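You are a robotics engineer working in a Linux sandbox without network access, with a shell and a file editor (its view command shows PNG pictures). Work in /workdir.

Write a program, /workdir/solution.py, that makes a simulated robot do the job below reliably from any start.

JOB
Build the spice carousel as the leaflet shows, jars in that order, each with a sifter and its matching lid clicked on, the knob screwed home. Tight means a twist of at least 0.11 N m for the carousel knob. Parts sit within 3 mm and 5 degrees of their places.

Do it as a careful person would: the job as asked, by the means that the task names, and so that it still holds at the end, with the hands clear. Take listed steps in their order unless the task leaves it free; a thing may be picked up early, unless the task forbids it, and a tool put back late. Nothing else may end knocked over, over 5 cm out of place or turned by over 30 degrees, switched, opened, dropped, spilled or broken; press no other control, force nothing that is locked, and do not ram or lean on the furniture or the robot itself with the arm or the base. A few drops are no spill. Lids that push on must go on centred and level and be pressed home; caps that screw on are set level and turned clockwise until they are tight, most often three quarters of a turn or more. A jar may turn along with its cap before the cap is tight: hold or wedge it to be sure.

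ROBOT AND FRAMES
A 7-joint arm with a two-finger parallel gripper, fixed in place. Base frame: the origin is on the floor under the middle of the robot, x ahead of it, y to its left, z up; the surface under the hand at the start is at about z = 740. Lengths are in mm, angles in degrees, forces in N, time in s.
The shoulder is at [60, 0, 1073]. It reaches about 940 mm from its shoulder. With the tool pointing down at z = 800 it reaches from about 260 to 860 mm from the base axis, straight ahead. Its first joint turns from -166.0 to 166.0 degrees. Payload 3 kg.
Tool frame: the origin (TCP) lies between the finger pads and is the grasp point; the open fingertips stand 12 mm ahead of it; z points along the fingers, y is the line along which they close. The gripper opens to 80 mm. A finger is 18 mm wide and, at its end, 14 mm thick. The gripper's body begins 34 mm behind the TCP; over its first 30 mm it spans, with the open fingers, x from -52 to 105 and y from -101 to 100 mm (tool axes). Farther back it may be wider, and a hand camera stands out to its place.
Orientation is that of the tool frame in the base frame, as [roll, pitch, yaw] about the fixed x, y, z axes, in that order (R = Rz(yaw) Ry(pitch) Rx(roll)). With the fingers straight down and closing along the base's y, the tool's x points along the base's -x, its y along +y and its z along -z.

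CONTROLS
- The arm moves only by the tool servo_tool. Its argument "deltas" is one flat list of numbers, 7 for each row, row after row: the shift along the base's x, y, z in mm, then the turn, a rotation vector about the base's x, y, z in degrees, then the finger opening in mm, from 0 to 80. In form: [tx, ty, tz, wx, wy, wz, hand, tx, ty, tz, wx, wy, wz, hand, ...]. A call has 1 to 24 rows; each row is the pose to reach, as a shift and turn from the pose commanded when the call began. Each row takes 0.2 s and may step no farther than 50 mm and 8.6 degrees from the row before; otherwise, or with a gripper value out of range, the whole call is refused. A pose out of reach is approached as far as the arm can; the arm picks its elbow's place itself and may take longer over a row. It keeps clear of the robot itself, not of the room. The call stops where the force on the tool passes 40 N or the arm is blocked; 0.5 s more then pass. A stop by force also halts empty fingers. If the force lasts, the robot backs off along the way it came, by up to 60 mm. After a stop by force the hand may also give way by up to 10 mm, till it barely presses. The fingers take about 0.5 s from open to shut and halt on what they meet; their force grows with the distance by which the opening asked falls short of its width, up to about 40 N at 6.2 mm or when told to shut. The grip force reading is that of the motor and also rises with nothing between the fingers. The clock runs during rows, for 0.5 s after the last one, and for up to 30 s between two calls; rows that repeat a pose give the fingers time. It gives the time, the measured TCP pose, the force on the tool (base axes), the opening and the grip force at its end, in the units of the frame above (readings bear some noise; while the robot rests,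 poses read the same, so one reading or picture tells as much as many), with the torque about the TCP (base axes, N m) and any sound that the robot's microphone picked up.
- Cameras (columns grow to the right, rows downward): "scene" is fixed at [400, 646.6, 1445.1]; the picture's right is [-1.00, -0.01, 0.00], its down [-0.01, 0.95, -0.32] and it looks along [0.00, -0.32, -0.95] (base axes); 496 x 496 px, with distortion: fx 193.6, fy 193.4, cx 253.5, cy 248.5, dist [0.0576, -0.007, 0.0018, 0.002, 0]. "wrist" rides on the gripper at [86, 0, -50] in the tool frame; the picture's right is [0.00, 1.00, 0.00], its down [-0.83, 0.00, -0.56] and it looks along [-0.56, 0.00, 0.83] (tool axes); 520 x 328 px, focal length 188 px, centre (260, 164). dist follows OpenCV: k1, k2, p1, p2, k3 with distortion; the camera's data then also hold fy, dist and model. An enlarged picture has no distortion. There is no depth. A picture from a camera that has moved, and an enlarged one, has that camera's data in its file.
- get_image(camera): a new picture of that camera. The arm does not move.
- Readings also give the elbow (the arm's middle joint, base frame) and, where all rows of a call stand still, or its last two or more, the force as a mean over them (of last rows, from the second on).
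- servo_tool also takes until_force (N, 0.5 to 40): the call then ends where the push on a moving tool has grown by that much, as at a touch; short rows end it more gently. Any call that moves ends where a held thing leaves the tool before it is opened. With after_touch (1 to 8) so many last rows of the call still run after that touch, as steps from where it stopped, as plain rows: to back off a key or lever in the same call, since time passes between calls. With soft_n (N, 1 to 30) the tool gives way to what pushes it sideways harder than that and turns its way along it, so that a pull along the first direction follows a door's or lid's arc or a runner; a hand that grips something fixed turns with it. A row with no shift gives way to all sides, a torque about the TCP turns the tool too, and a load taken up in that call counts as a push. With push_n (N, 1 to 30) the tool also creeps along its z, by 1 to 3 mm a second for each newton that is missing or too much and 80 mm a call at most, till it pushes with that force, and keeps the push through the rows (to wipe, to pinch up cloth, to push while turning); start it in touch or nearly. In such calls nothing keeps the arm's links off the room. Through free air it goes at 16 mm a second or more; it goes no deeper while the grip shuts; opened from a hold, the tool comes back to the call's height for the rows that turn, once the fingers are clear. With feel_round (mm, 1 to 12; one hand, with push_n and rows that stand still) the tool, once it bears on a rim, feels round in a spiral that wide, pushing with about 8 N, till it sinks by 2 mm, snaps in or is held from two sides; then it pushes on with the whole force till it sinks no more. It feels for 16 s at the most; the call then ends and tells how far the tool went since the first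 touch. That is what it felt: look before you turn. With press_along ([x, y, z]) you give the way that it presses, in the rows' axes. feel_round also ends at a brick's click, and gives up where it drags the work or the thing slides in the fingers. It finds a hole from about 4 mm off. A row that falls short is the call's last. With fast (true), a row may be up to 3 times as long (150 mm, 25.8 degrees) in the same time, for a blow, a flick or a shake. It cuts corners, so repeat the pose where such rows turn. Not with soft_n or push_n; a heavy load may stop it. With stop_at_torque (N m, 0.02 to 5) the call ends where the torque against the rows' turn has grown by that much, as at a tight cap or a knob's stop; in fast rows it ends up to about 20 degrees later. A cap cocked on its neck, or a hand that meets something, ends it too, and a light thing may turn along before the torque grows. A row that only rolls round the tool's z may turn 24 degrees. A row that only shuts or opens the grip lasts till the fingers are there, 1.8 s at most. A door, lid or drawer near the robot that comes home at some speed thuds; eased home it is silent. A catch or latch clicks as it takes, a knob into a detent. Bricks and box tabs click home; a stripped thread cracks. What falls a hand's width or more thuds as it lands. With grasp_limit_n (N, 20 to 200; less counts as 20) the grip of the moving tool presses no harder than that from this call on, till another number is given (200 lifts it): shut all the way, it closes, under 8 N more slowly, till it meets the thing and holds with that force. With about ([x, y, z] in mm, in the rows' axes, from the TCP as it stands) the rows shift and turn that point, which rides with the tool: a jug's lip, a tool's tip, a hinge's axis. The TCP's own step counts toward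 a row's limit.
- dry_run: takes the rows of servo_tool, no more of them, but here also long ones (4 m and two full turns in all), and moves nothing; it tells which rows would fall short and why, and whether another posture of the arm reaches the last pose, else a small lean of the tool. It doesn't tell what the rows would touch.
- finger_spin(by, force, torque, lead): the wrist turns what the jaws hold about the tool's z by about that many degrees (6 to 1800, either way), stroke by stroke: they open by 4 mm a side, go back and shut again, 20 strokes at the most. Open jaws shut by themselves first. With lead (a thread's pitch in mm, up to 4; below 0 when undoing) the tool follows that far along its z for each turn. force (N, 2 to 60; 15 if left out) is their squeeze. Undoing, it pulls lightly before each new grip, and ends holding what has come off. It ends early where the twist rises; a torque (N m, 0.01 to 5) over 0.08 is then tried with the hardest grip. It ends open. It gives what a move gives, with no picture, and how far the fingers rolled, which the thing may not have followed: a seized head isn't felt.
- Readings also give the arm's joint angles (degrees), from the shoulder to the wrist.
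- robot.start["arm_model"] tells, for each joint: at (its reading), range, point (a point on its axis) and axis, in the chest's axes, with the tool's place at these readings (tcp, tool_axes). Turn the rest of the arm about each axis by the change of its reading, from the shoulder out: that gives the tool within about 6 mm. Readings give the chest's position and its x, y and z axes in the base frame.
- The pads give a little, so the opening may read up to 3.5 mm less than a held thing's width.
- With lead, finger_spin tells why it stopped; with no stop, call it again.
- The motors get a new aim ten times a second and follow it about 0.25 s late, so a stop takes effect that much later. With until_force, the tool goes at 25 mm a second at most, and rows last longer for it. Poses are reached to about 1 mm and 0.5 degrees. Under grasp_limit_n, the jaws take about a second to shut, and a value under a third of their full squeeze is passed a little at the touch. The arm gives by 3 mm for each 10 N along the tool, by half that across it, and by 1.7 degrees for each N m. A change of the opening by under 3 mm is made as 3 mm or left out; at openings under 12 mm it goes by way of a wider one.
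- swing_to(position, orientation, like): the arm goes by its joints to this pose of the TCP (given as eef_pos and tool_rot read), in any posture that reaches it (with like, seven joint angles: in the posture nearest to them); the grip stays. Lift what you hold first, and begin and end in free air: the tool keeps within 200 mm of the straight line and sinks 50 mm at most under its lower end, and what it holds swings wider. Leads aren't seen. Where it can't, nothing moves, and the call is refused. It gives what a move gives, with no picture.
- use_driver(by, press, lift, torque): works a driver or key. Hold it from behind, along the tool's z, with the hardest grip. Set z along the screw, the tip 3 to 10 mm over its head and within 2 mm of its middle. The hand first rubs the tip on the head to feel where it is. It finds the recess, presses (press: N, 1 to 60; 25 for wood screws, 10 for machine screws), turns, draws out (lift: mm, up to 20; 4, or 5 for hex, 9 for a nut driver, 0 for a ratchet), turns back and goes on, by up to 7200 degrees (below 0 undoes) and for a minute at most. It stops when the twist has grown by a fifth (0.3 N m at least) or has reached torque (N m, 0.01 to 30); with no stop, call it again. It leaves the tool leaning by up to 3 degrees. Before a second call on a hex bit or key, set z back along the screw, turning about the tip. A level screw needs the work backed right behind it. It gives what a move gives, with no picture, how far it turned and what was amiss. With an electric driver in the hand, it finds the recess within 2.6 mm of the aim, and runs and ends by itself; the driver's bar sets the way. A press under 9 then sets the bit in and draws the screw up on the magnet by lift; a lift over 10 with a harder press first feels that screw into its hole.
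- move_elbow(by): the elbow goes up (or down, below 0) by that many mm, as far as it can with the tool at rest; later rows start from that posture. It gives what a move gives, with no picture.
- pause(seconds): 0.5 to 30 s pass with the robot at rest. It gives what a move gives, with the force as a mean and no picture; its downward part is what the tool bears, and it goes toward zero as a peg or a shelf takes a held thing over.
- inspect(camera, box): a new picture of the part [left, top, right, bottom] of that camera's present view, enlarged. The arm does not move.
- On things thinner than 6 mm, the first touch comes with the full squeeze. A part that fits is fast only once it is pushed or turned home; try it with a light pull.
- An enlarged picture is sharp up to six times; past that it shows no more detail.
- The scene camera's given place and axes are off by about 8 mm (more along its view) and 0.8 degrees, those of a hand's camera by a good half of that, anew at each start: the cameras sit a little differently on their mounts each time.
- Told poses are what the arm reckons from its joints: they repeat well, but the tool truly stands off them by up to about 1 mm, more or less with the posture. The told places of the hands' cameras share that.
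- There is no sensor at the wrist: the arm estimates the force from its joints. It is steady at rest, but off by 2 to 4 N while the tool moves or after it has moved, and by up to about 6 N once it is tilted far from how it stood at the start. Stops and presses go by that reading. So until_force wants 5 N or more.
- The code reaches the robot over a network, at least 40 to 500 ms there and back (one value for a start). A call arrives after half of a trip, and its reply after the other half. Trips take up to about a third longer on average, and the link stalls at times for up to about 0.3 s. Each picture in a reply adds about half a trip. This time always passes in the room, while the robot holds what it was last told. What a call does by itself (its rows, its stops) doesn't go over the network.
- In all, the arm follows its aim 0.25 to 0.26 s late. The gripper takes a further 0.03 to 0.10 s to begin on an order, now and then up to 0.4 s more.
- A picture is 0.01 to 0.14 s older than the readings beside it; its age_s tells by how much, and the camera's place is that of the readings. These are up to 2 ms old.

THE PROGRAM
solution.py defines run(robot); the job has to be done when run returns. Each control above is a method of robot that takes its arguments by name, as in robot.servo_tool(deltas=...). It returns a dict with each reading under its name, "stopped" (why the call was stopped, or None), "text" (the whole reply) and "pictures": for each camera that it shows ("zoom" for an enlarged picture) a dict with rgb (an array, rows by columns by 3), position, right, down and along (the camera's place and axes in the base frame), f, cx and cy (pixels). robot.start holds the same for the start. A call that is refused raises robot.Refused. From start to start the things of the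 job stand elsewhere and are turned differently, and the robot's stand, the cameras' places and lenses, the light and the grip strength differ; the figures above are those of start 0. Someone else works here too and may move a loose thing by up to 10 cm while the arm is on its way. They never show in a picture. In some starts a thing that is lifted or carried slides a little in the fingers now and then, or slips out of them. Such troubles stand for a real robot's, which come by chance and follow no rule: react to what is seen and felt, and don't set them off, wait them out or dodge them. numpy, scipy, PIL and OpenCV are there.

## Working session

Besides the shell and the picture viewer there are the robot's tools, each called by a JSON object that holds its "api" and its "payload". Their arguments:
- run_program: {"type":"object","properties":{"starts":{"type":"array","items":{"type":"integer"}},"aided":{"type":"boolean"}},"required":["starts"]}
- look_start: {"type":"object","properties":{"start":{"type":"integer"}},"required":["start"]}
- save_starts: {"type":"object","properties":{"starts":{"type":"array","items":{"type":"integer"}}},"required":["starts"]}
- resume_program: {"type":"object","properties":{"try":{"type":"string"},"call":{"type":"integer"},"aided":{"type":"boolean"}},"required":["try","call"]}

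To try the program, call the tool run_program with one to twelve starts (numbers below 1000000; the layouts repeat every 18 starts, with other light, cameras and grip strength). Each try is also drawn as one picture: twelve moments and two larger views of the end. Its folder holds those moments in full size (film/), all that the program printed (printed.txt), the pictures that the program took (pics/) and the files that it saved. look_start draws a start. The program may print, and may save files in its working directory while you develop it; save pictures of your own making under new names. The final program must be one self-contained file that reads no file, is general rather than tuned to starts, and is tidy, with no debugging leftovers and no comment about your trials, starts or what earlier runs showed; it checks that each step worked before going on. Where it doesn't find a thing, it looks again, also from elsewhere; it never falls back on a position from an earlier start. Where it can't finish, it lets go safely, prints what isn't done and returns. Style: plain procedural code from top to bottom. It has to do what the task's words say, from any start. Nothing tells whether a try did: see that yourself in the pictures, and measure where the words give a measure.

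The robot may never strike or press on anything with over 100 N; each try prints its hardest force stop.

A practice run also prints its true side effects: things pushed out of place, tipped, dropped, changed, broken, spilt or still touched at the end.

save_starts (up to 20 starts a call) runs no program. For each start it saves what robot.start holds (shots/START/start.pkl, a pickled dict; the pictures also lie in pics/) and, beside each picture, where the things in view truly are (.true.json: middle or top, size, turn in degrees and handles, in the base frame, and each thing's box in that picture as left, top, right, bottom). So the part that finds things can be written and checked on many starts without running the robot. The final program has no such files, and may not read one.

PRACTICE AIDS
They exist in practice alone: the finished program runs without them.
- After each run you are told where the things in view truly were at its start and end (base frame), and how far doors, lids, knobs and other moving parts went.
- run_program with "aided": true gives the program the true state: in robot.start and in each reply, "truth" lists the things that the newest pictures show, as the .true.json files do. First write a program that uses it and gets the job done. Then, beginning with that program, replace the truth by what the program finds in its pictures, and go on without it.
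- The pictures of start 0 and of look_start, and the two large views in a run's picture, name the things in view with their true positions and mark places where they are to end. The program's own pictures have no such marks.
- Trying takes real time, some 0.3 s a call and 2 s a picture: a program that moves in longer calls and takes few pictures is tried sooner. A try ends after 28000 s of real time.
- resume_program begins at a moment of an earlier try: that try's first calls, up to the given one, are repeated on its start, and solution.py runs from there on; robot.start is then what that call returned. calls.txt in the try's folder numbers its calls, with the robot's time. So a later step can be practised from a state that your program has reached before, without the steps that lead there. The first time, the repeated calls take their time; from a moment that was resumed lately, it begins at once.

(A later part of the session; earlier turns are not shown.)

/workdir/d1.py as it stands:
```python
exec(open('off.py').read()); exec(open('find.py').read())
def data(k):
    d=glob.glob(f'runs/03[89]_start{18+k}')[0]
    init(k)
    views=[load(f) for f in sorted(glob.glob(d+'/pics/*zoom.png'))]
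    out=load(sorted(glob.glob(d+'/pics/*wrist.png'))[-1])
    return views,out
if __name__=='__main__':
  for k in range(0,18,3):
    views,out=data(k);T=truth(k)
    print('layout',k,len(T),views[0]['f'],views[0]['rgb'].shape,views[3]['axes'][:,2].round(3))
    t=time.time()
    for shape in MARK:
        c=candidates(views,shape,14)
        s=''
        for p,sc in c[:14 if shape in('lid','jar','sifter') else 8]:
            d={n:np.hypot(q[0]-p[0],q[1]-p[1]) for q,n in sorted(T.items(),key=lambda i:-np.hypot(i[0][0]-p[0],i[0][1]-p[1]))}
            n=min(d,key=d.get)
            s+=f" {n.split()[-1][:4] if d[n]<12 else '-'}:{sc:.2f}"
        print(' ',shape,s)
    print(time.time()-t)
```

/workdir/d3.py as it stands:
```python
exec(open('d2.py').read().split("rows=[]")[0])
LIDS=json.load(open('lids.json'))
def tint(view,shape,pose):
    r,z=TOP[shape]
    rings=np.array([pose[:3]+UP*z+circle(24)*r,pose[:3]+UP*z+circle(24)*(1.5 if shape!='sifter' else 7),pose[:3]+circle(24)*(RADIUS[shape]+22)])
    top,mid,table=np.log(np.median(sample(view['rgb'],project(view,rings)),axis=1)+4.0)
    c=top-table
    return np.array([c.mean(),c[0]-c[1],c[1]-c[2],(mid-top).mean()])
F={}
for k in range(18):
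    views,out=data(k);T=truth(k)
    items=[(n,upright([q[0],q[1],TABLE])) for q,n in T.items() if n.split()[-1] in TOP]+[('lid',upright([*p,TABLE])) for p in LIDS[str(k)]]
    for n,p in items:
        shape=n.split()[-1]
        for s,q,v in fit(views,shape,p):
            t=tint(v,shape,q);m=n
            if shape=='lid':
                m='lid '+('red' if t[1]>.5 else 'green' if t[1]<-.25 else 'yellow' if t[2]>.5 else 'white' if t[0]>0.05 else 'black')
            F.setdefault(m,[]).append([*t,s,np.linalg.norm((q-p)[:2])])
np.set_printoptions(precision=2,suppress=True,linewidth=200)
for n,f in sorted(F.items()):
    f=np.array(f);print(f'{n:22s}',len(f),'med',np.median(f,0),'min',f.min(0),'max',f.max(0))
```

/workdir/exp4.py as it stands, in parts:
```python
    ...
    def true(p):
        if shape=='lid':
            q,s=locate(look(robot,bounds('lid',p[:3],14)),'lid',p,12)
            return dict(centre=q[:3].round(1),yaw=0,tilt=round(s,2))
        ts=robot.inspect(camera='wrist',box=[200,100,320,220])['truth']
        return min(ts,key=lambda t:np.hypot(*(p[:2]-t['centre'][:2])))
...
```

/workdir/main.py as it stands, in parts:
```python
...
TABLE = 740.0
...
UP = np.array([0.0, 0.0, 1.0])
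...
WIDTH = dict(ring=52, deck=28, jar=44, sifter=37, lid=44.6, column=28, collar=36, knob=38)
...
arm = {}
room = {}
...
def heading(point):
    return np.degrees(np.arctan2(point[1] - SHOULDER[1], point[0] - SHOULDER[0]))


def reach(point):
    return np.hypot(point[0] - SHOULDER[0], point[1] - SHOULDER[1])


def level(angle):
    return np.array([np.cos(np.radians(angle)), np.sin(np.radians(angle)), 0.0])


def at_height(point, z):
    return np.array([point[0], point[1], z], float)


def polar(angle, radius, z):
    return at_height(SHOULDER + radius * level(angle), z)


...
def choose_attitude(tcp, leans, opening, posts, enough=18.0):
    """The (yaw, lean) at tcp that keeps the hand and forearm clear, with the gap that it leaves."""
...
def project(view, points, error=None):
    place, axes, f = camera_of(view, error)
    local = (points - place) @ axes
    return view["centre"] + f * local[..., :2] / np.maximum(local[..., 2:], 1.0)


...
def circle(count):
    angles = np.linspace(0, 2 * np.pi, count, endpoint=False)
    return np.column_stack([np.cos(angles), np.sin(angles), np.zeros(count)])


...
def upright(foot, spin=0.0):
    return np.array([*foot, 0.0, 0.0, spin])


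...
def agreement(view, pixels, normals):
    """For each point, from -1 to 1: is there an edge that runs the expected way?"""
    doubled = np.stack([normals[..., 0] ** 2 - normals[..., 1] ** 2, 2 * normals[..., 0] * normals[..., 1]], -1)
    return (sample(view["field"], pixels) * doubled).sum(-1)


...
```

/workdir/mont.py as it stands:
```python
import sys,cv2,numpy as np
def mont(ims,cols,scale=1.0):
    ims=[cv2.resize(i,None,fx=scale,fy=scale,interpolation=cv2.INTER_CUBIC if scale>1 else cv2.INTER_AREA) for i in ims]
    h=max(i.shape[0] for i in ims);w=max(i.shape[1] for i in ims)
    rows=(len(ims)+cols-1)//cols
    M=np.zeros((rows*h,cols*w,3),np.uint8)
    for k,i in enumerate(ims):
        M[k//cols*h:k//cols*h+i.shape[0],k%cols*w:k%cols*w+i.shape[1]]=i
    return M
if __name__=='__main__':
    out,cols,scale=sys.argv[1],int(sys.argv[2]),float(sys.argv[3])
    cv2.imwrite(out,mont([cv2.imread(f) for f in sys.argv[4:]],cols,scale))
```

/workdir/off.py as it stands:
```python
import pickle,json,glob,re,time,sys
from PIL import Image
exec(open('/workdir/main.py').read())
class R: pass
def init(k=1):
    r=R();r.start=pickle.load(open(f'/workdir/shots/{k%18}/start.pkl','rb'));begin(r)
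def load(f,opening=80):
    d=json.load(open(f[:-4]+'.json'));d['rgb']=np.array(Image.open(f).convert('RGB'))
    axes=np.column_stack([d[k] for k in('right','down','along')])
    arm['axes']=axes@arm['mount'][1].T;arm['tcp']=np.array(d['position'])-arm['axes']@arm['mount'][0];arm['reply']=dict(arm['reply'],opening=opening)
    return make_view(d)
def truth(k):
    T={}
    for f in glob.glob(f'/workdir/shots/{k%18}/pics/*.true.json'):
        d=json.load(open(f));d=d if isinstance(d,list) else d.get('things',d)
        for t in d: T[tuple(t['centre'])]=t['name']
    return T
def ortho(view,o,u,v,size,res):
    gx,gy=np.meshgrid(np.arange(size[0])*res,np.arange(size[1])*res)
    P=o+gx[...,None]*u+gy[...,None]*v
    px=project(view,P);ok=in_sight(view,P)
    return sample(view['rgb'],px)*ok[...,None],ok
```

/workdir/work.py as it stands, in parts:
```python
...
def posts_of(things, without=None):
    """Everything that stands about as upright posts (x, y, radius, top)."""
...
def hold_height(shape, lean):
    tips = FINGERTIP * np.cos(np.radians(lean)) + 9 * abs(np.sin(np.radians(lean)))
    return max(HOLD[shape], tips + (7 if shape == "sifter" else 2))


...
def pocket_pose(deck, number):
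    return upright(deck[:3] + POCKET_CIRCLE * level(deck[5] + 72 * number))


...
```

```bash
cd /workdir && cat > find.py <<'EOF'


# ---------------------------------------------------------------- finding the parts

def leaflet_points(foot, facing, across, up):
    """Places on the leaflet, given across it from its middle and up its slope."""
    out = level(facing)
    slope = out * np.cos(np.radians(LEAFLET_SLOPE)) + UP * np.sin(np.radians(LEAFLET_SLOPE))
    return foot + np.multiply.outer(across, np.cross(UP, out)) + np.multiply.outer(up, slope)


def find_leaflet(view, base):
    """Fits the leaflet's frame lines to a view from over the base. Gives posts that fill its room."""
    half, lines = LEAFLET_SIZE[0] / 2, []
    for up in (0, 96, 183):
        lines += [(across, up, 1, 0) for across in np.linspace(-half, half, 24)]
    for across, low, high in ((-half, 0, 270), (half, 0, 270), (-102, 8, 183), (51, 8, 96), (0, 96, 183), (102, 96, 183)):
        lines += [(across, up, 0, 1) for up in np.arange(low + 4, high, 10)]
    across, up, step_across, step_up = np.transpose(lines)
    ahead = level(heading(base))
    shifts = np.stack(np.meshgrid(np.arange(130, 400, 3), np.arange(-160, 161, 4)), -1).reshape(-1, 2)
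    feet = at_height(base, TABLE) + shifts @ [ahead, np.cross(UP, ahead)]
    best = -1.0, None, None
    for facing in heading(base) + np.arange(-36, 36.1, 1.5):
        points = leaflet_points(np.zeros(3), facing, across, up)
        pixels = project(view, points + feet[:, None])
        along = project(view, leaflet_points(feet.mean(0), facing, across + step_across, up + step_up)) - project(view, points + feet.mean(0))
        normals = along[:, ::-1] * (1, -1) / np.linalg.norm(along, axis=1)[:, None]
        inside = ((pixels > 0) & (pixels < view["rgb"].shape[1::-1])).all(-1)
        scores = (agreement(view, pixels, normals) * inside).mean(1)
        if scores.max() > best[0]:
            best = scores.max(), feet[scores.argmax()], facing
    return best
EOF
cat > d4.py <<'EOF'
exec(open('d1.py').read().split("if __name__")[0])
from mont import mont
LEAFLET_SLOPE=60;LEAFLET_SIZE=(420,330)
ims=[]
for k in range(18):
    views,out=data(k);T=truth(k);b=np.array([q for q,n in T.items() if n.endswith('base')][0])
    t=time.time();s,foot,facing=find_leaflet(out,b)
    a=level(heading(b))
    print(k,round(s,2),foot.round(),round(facing-heading(b),1),((foot-b)@a).round(),((foot-b)@np.cross(UP,a)).round(),round(reach(foot)),round(time.time()-t,1))
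    im=out['rgb'][...,::-1].copy()
    for u in(-210,0,210):
        for up in (0,96,183,270,320):
            p=project(out,leaflet_points(foot,facing,u,up));cv2.circle(im,tuple(int(x) for x in p),3,(0,0,255),-1)
    ims.append(im[80:])
cv2.imwrite('v/a.png',mont(ims,4,0.7))
EOF
python3 d4.py
```

```text
0 0.43 [748. 570. 740.] 4.5 328.0 12.0 893 6.2
1 0.47 [873. -21. 740.] 0.0 232.0 8.0 813 5.8
2 0.41 [874. -28. 740.] 3.0 250.0 4.0 814 6.0
3 0.52 [869. 175. 740.] -16.5 298.0 -44.0 828 5.8
4 0.39 [475. 788. 740.] -12.0 250.0 28.0 891 5.7
5 0.45 [873.  20. 740.] -3.0 250.0 -20.0 813 5.7
6 0.41 [630. 671. 740.] -6.0 361.0 -16.0 881 5.6
7 0.37 [ 865. -165.  740.] 9.0 130.0 4.0 822 5.5
8 0.45 [874. -75. 740.] 6.0 247.0 28.0 817 5.7
9 0.48 [868.  45. 740.] -3.0 247.0 12.0 810 5.9
10 0.36 [862.  83. 740.] -9.0 253.0 -24.0 806 5.8
11 0.07 [829. 465. 740.] -1.5 205.0 -160.0 898 5.9
12 0.38 [866.  41. 740.] -3.0 151.0 4.0 807 5.8
13 0.2 [874. 239. 740.] -10.5 301.0 116.0 849 5.9
14 0.53 [869. -14. 740.] 1.5 208.0 16.0 810 5.6
15 0.58 [873. -69. 740.] 4.5 232.0 8.0 816 5.8
16 0.16 [842. 246. 740.] 15.0 334.0 132.0 820 6.1
17 0.41 [873.   2. 740.] 1.5 214.0 56.0 813 5.9
```

View /workdir/v/a.png

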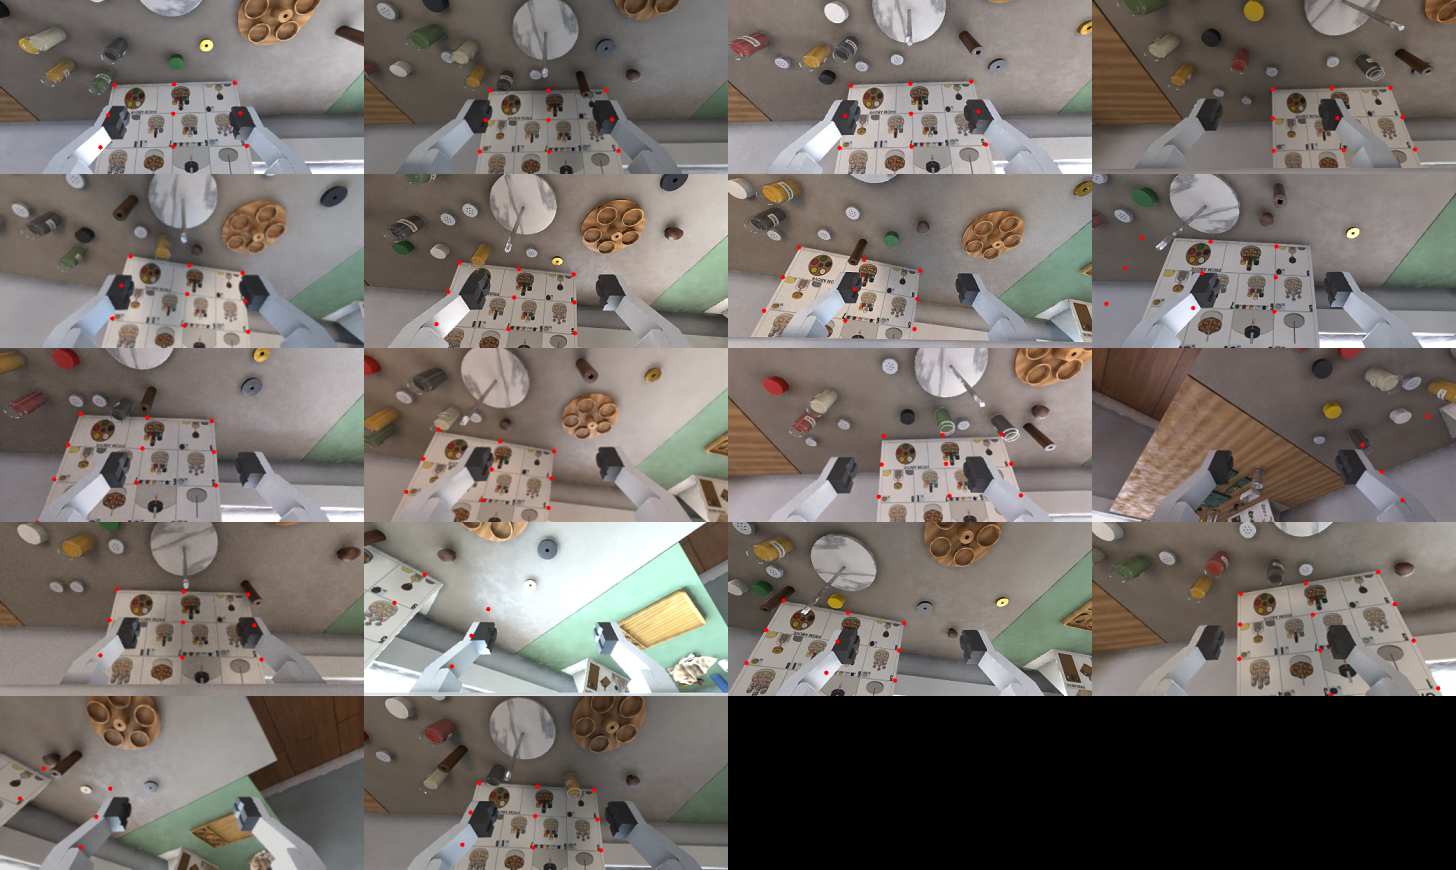

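```bash
cd /workdir
cat > d5.py <<'EOF'
exec(open('off.py').read()); exec(open('work.py').read())
room['leaflet']=[]
init(1)
for k in range(18):
    T=truth(k);g=lambda s:np.array([q for q,n in T.items() if n.endswith(s)][0])
    print(k,{s:round(reach(g(s))) for s in('base','deck','ring','column','collar','knob')},sorted(round(reach(q)) for q,n in T.items() if n.endswith('jar')))
for r in (460,560,640,700,740,790):
  base=upright(polar(0,r,TABLE));print('base r',r)
  for shape,seat in (('jar',36),('sifter',107.5),('lid',104)):
    for lean in (25,15,-15):
      s=''
      for a in range(0,360,30):
        deck=upright(at_height(base,TABLE+28),a);things=dict(base=base,deck=deck)
        for n in range(shape=='jar',5):
            p=pocket_pose(deck,n);things[f'{n} jar']=upright(at_height(p,TABLE+36))
            if n and shape!='jar': things[f'{n} {shape}']=upright(at_height(p,TABLE+seat))
        goal=pocket_pose(deck,0);posts=posts_of(things)
        posts=posts[np.linalg.norm(posts[:,:2]-goal[:2],axis=1)>8]
        arm['yaw']=0
        c=choose_attitude(at_height(goal,TABLE+seat+hold_height(shape,lean)),[lean],WIDTH[shape]+9,posts,12)
        s+=f' {c[2]:4.0f}' if c else '    -'
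      print(f'  {shape:7s}{lean:4d}',s)
EOF
time python3 d5.py
```

```text
0 {'base': 565, 'deck': 676, 'ring': 462, 'column': 804, 'collar': 734, 'knob': 769} [546, 747, 775, 870, 879]
1 {'base': 581, 'deck': 517, 'ring': 653, 'column': 741, 'collar': 667, 'knob': 772} [648, 664, 742, 743, 894]
2 {'base': 564, 'deck': 505, 'ring': 784, 'column': 652, 'collar': 764, 'knob': 536} [363, 670, 692, 721, 755]
3 {'base': 529, 'deck': 644, 'ring': 857, 'column': 753, 'collar': 795, 'knob': 687} [570, 657, 670, 724, 757]
4 {'base': 640, 'deck': 762, 'ring': 738, 'column': 661, 'collar': 554, 'knob': 806} [585, 779, 785, 872, 884]
5 {'base': 563, 'deck': 661, 'ring': 578, 'column': 417, 'collar': 762, 'knob': 734} [532, 649, 708, 733, 765]
6 {'base': 519, 'deck': 795, 'ring': 549, 'column': 803, 'collar': 741, 'knob': 716} [679, 733, 780, 805, 872]
7 {'base': 692, 'deck': 456, 'ring': 500, 'column': 633, 'collar': 796, 'knob': 708} [356, 698, 759, 862, 903]
8 {'base': 570, 'deck': 452, 'ring': 721, 'column': 716, 'collar': 637, 'knob': 509} [464, 590, 743, 768, 837]
9 {'base': 562, 'deck': 693, 'ring': 401, 'column': 516, 'collar': 604, 'knob': 705} [602, 717, 816, 818, 901]
10 {'base': 553, 'deck': 614, 'ring': 633, 'column': 843, 'collar': 832, 'knob': 775} [396, 665, 697, 756, 767]
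11 {'base': 679, 'deck': 659, 'ring': 838, 'column': 536, 'collar': 575, 'knob': 781} [438, 521, 655, 772, 859]
12 {'base': 656, 'deck': 568, 'ring': 687, 'column': 803, 'collar': 663, 'knob': 796} [463, 548, 599, 654, 688]
13 {'base': 540, 'deck': 585, 'ring': 684, 'column': 772, 'collar': 798, 'knob': 741} [559, 711, 764, 810, 845]
14 {'base': 601, 'deck': 505, 'ring': 740, 'column': 767, 'collar': 773, 'knob': 884} [525, 608, 703, 724, 841]
15 {'base': 584, 'deck': 532, 'ring': 464, 'column': 648, 'collar': 337, 'knob': 830} [736, 745, 813, 823, 849]
16 {'base': 475, 'deck': 539, 'ring': 771, 'column': 701, 'collar': 849, 'knob': 739} [581, 622, 634, 733, 791]
17 {'base': 597, 'deck': 586, 'ring': 570, 'column': 699, 'collar': 481, 'knob': 810} [635, 740, 767, 817, 833]
base r 460
  jar      25     5    5    5    6    5    5    5    3    5    6    5    5
  jar      15     5    6    5    5    5    5    5    5    5    5    5    6
  jar     -15    10    5    4    4    7    8   10    8    7    7    7    9
  sifter   25    12   12   12   12   12   12   12   12   12   12   12   12
  sifter   15    12   12   12   12   12   12   12   10   11   12   12   12
  sifter  -15    12   10   10   10   12   12   12   12   12   12   12   12
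  lid      25     9   10    8    8    8    9    8    9    8    8    8   10
  lid      15     9    8    7    7    8    8    9    7    8    7    7    8
  lid     -15    10    5    7    8    8    8   10    8    8    8    7    8
base r 560
  jar      25     5    5    5    5    5    5    5    5    4    5    5    5
  jar      15     5    6    5    5    5    5    5    5    5    5    5    6
  jar     -15    10    5    5    4    8    9   10    9    8    7    8    9
  sifter   25    12   12   12   12   12   12   12   12   12   12   12   12
  sifter   15    12   12   12   12   12   12   12   11   11   12   12   12
  sifter  -15    12   11   10   10   12   12   12   12   12   12   12   12
  lid      25     9   10    9    8    8   10    9   10    8    8    9   10
  lid      15     9    8    7    7    7    8    9    6    7    7    7    8
  lid     -15    10    6    7    7    7    8   10    8    7    7    7    8
base r 640
  jar      25     5    5    5    5    5    5    5    5    4    4    5    5
  jar      15     5    6    5    5    5    5    5    5    5    5    5    6
  jar     -15    10    5    5    8    8    9   10    9    8    8    8    9
  sifter   25    12   12   12   12   12   12   12   12   12   12   12   12
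  sifter   15    12   12   12   12   12   12   12   11   11   12   12   12
  sifter  -15    12   12   10   12   12   12   12   12   12   12   12   12
  lid      25     9   10    9    9    9   10    9   10    9    9    9   10
  lid      15     9    9    8    7    7    8    9    6    7    7    8    9
  lid     -15    10    6    7    7    7    8   10    8    7    7    8    9
base r 700
  jar      25     3    3    5    5    5    5    5    5    5    4    5    3
  jar      15     5    6    5    4    5    5    5    5    5    5    5    6
  jar     -15     5    5    5    8    8    9   10    9    8    8    8    5
  sifter   25     9   12   12   12   12   12   12   12   11   12   12   12
  sifter   15    12   12   12   12   12   12   12   12   11   12   12   12
  sifter  -15    12   12   10   12   12   12   12   12   12   12   12   12
  lid      25     8    6    7    7    9   10    9   10    9    7    7    6
  lid      15     5    6    8    7    8    9    9    6    7    7    8    6
  lid     -15     5    6    6    7    8    9   10    9    8    7    8    6
base r 740
  jar      25     3    3    5    5    5    5    5    5    5    5    5    3
  jar      15     5    5    5    5    5    5    5    5    5    5    5    5
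  jar     -15     5    5    5    8    8    9   10    9    8    8    5    5
  sifter   25     9   12   12   12   12   12   12   12   12   12   10   12
  sifter   15    10   12   10   12   12   12   12   12   11   12   10   12
  sifter  -15    11   12   10   12   12   12   12   12   12   12   10   12
  lid      25     5    6    6    7    9   10    9   10    9    7    5    6
  lid      15     5    6    6    8    8    9    9    6    7    8    5    6
  lid     -15     5    6    6    8    8    9   10    9    8    8    6    6
base r 790
  jar      25     3    3    3    5    5    5    5    5    5    4    3    1
  jar      15     1    5    5    5    5    5    5    5    5    5    5    5
  jar     -15    -0    5    5    8    8    9   10    9    8    8    5    5
  sifter   25     9    7   12   12   12   12   12   12   12   12    7    7
  sifter   15     1   10   11   12   12   12   12   12   11   12   10   10
  sifter  -15    11   11   11   12   12   12   12   12   12   12   11   11
  lid      25     5    5    6    7    7   10    9   10    6    7    5    5
  lid      15     1    5    6    8    8    9    9    6    6    8    5    5
  lid     -15     4    5    6    8    8    9   10    9    8    8    6    5
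real	0m7.396s
user	0m7.286s
sys	0m0.115s
```

```bash
cd /workdir && sed -i 's/np.arange(130, 400, 3)/np.arange(730, 980, 3)/; s/feet = at_height(base, TABLE) + shifts/feet = at_height(SHOULDER, TABLE) + shifts/' find.py && cat > d4.py <<'EOF'
exec(open('d1.py').read().split("if __name__")[0])
from mont import mont
LEAFLET_SLOPE=60;LEAFLET_SIZE=(420,330)
ims=[];L={}
for k in range(18):
    if k in(11,13,16): continue
    views,out=data(k);T=truth(k);b=np.array([q for q,n in T.items() if n.endswith('base')][0])
    s,foot,facing=find_leaflet(out,b);L[k]=[*foot,facing]
    print(k,round(s,2),foot.round(),round(facing,1))
    o=leaflet_points(foot,facing,220,110)
    ims.append(ortho(out,o,leaflet_points(foot,facing,219,110)-o,leaflet_points(foot,facing,220,109)-o,(300,120),1.0)[0][...,::-1].astype(np.uint8))
cv2.imwrite('v/a.png',mont(ims,4,1.0));json.dump(L,open('leaf.json','w'))
EOF
python3 d4.py; grep -h -i -B1 -A3 "snap" runs/03[12]_start1/printed.txt | head -20; tail -30 runs/033_start1/printed.txt | cut -c1-300
```

```text
0 0.42 [747. 569. 740.] 43.4
1 0.47 [874. -21. 740.] -2.1
2 0.41 [874. -28. 740.] 0.8
3 0.52 [869. 175. 740.] -1.3
4 0.4 [479. 795. 740.] 45.4
5 0.45 [874.  21. 740.] -0.1
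6 0.4 [630. 671. 740.] 44.7
7 0.51 [860. -62. 740.] -2.8
8 0.45 [874. -76. 740.] -1.3
9 0.47 [873.  45. 740.] -2.2
10 0.35 [861.  83. 740.] -1.4
12 0.39 [864.  41. 740.] -0.4
14 0.53 [874. -14. 740.] -2.1
15 0.58 [871. -69. 740.] -0.9
17 0.41 [882.   1. 740.] -0.8
  foot -0.8
  push t 269.2 [691.3, -54.6, 859.6] F [4.8, -5.3, 28.7] open 44.3 31.6 ['heard: snap']
  foot -1.6
  eased t 270.3 [690.5, -54.1, 859.8] F [6.3, -4.8, 19.0] open 44.3 32.3 []
pick column [796.  86. 740.] 741 [66.7 25.  18. ]
ime: 372.8
eef_pos: [640.5, -21.8, 936.4]
tool_rot: [-179.9, 0.0, 72.7]
wrist_force: [1.1, -0.8, 1.8]
mean force: [0.68, -0.65, 2.1]
wrist_torque: [-0.03, 0.32, -0.06]
opening: 55.8
finger_force: 0.0
joint angles: [28.4, 17.9, -31.6, 119.3, 13.0, 46.1, 96.3]
elbow: [225.2, 40.0, 1352.1]
chest position: [0.0, -0.1, 1072.8]
chest axes: [[1.0, 0.0, 0.0], [0.0, 1.0, 0.0], [0.0, 0.0, 1.0]]
fingers rolled: 360.0
strokes: 3 [-0.03, 0.32, -0.06]
[('l base', [641.0, -21.0, 831.0], -87.0, 0, [740.0, 921.0]), ('l deck', [641.0, -21.0, 789.0], -15.0, 0, [767.0, 811.0]), ('column', [641.0, -22.0, 854.0], 118.0, 0, [810.0, 898.0]), ('collar', [640.0, -21.0, 903.0], 0.0, 0, [898.0, 907.0]), ('l knob', [641.0, -21.0, 931.0], 149.0, 0, [914.0, 948.0
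spin t 401.8 [641.1, -20.6, 935.0] F [1.0, -1.4, 2.3] open 56.7 0.1 ['fingers rolled: 360.0', 'strokes: 3']
 [0.07, 0.03, -0.05]
[('l base', [641.0, -21.0, 831.0], -87.0, 0, [740.0, 921.0]), ('l deck', [641.0, -21.0, 789.0], -15.0, 0, [768.0, 810.0]), ('column', [641.0, -21.0, 854.0], 118.0, 0, [810.0, 898.0]), ('collar', [640.0, -21.0, 903.0], 0.0, 0, [898.0, 907.0]), ('l knob', [641.0, -21.0, 930.0], 150.0, 0, [913.0, 947.0
spin t 430.1 [640.7, -20.8, 933.9] F [2.0, 0.0, 1.2] open 56.7 0.0 ['fingers rolled: 360.0', 'strokes: 3']
 [-0.04, 0.25, -0.02]
[('l base', [640.0, -21.0, 831.0], -87.0, 0, [740.0, 921.0]), ('l deck', [641.0, -21.0, 789.0], -16.0, 0, [768.0, 811.0]), ('column', [641.0, -21.0, 854.0], 118.0, 0, [810.0, 898.0]), ('collar', [640.0, -21.0, 903.0], 0.0, 0, [898.0, 907.0]), ('l knob', [640.0, -21.0, 929.0], 151.0, 0, [912.0, 946.0
spin t 459.2 [640.7, -19.7, 932.7] F [0.1, -1.1, 1.4] open 56.7 0.0 ['fingers rolled: 360.0', 'strokes: 3']
 [0.09, 0.06, 0.05]
[('l base', [640.0, -21.0, 831.0], -87.0, 0, [740.0, 921.0]), ('l deck', [641.0, -21.0, 789.0], -16.0, 0, [768.0, 810.0]), ('column', [641.0, -21.0, 854.0], 118.0, 0, [810.0, 898.0]), ('collar', [640.0, -21.0, 903.0], 0.0, 0, [898.0, 907.0]), ('l knob', [640.0, -21.0, 927.0], 151.0, 0, [910.0, 944.0
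spin t 487.4 [640.7, -20.5, 931.4] F [2.7, -1.1, 0.2] open 56.7 0.0 ['fingers rolled: 360.0', 'strokes: 3']
 [0.23, 0.42, 0.0]
[('l base', [640.0, -21.0, 831.0], -87.0, 0, [740.0, 921.0]), ('l deck', [641.0, -21.0, 789.0], -16.0, 0, [768.0, 810.0]), ('column', [640.0, -21.0, 854.0], 118.0, 0, [810.0, 898.0]), ('collar', [640.0, -21.0, 903.0], 0.0, 0, [898.0, 907.0]), ('l knob', [640.0, -21.0, 926.0], 152.0, 0, [909.0, 943.0
spin t 524.6 [640.0, -20.0, 930.3] F [2.3, -0.7, 2.9] open 56.4 0.1 ['fingers rolled: 313.0', 'strokes: 4', 'stopped: the twist at the wrist rose to the torque asked for']
 [0.13, 0.4, -0.02]
[('l base', [640.0, -21.0, 831.0], -87.0, 0, [740.0, 921.0]), ('l deck', [641.0, -21.0, 789.0], -16.0, 0, [768.0, 810.0]), ('column', [640.0, -21.0, 854.0], 118.0, 0, [810.0, 898.0]), ('collar', [640.0, -21.0, 903.0], -2.0, 0, [898.0, 907.0]), ('l knob', [640.0, -21.0, 925.0], 151.0, 0, [908.0, 942.
```

View /workdir/v/a.png

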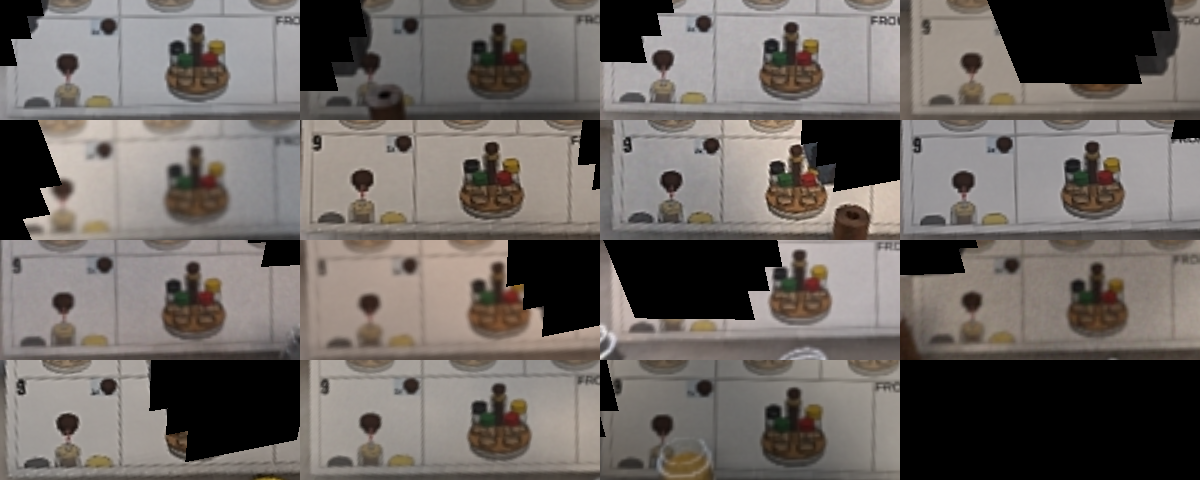

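```bash
cd /workdir && ls runs | head -8; ls runs/001*/pics runs/002*/pics | head -40; ls v | head -30; python3 -c "
import json
d=json.load(open('shots/1/pics/000_scene.true.json'));d=d if isinstance(d,list) else d.get('things',d)
print(d[5]);print(set(k for t in d for k in t))"
```

```text
002_start1
003_start1
004_start1
005_start1
006_start1
007_start1
008_start1
009_start1
runs/002_start1/pics:
000_scene.json
000_scene.png
000_wrist.json
000_wrist.png
a.png
b.png
{'name': 'sage spice jar', 'centre': [630.0, -309.0, 779.0], 'size': [44.0, 44.0, 78.0], 'yaw': 13.0, 'tilt': 0, 'foot_top_z': [740.0, 818.0], 'box': [321, 259, 343, 282]}
{'name', 'size', 'foot_top_z', 'box', 'centre', 'tilt', 'yaw'}ls: cannot access 'runs/001*/pics': No such file or directory
```

View /workdir/runs/002_start1/pics/a.png

```text
The path /workdir/runs/002_start1/pics/a.png does not exist. Please provide a valid path.
```

```bash
cd /workdir && ls runs/00[3-5]*/pics pics | head -60
```

```text
pics:

runs/003_start1/pics:
000_scene.json
000_scene.png
000_wrist.json
000_wrist.png
003_wrist.json
003_wrist.png
004_zoom.json
004_zoom.png
005_zoom.json
005_zoom.png
007_zoom.json
007_zoom.png
008_zoom.json
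008_zoom.png
009_zoom.json
009_zoom.png
010_zoom.json
010_zoom.png

runs/004_start1/pics:
000_scene.json
000_scene.png
000_wrist.json
000_wrist.png
003_wrist.json
003_wrist.png
004_zoom.json
004_zoom.png
006_zoom.json
006_zoom.png
007_zoom.json
007_zoom.png
008_zoom.json
008_zoom.png
009_zoom.json
009_zoom.png
010_zoom.json
010_zoom.png
011_zoom.json
011_zoom.png
012_zoom.json
012_zoom.png
013_zoom.json
013_zoom.png

runs/005_start1/pics:
000_scene.json
000_scene.png
000_wrist.json
000_wrist.png
002_zoom.json
002_zoom.png
005_zoom.json
005_zoom.png
008_zoom.json
008_zoom.png
010_zoom.json
```

```bash
cd /workdir && python3 mont.py v/a.png 3 0.9 runs/003_start1/pics/*zoom.png
```

```text
(no output)
```

View /workdir/v/a.png

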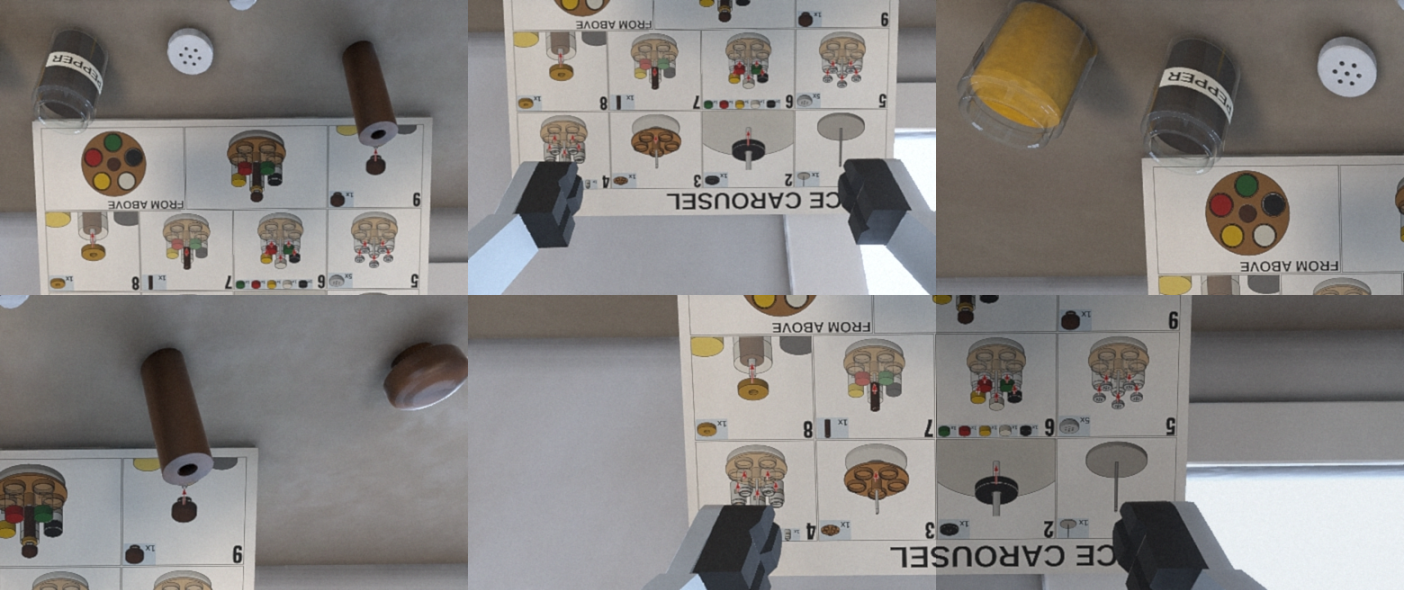

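```bash
cd /workdir && grep -h -A1 -E "^  touch|^  over|^  target|^  held" runs/031_start1/printed.txt | cut -c1-150 | head -40; grep -h calib runs/011_start1/printed.txt | cut -c1-250
```

```text
  held [-0.53 -0.52  0.68] [-0.1  0.8  0. ] 0.79
  target [ 0.79 -0.01] 0.65
  over [ 0.45 -0.74  0.32]
  touch t 231.7 [691.4, -53.6, 869.6] F [1.0, 0.0, 4.1] open 35.6 32.2 []
  foot -0.6
--
  held [-0.75 -0.14  0.14] [ 0.6 -0.4  0. ] 0.85
  target [-0.8  -2.59] 0.97
  over [ 0.29 -0.2  -0.25]
  touch t 264.4 [691.0, -55.6, 861.4] F [2.0, -1.1, 5.7] open 44.3 31.9 []
  foot 0.2
--
  held [-0.57 -0.05  0.86] [-0.3  0.6  0. ] 0.84
  target [-0.06  0.54] 0.78
  over [0.35 0.09 0.34]
  in t 296.4 [641.3, -20.8, 992.0] F [1.5, -0.6, 2.2] open 27.6 31.8 []
--
  held [-0.22  0.74  0.32] [0.  1.2 0. ] 0.8
  target [-0.05  0.15] 0.87
  over [-0.13  0.16 -0.21]
  in t 326.8 [640.5, -21.3, 926.2] F [0.5, -0.5, 1.1] open 33.8 31.7 []
--
  held [ 0.03 -0.02  0.18] [0.3 1.9 0. ] 0.87
  target [0.27 0.16] 0.82
  over [0.22 0.52 0.22]
  touch t 352.6 [641.1, -20.5, 937.8] F [0.3, 1.3, 2.8] open 36.6 31.0 ['stopped in row 9: the force on the tool changed by as much as was aske']
  foot 8.2
calib view [532.1 222.3 740.    0.    0.  -35.2] 0.92
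calib view [533.6 214.8 740.    0.    0.  -35.2] 0.91
calib view [525.3 222.  740.    0.    0.  -35.2] 0.87
calib view [524.8 215.1 740.    0.    0.  -35.2] 0.86
calib view [523.5 215.3 740.    0.    0.  -35.2] 0.91
calib [-3.0700e+00 -2.6700e+00 -3.0800e+00  3.1000e-01  1.7000e-01 -7.0000e-02
```

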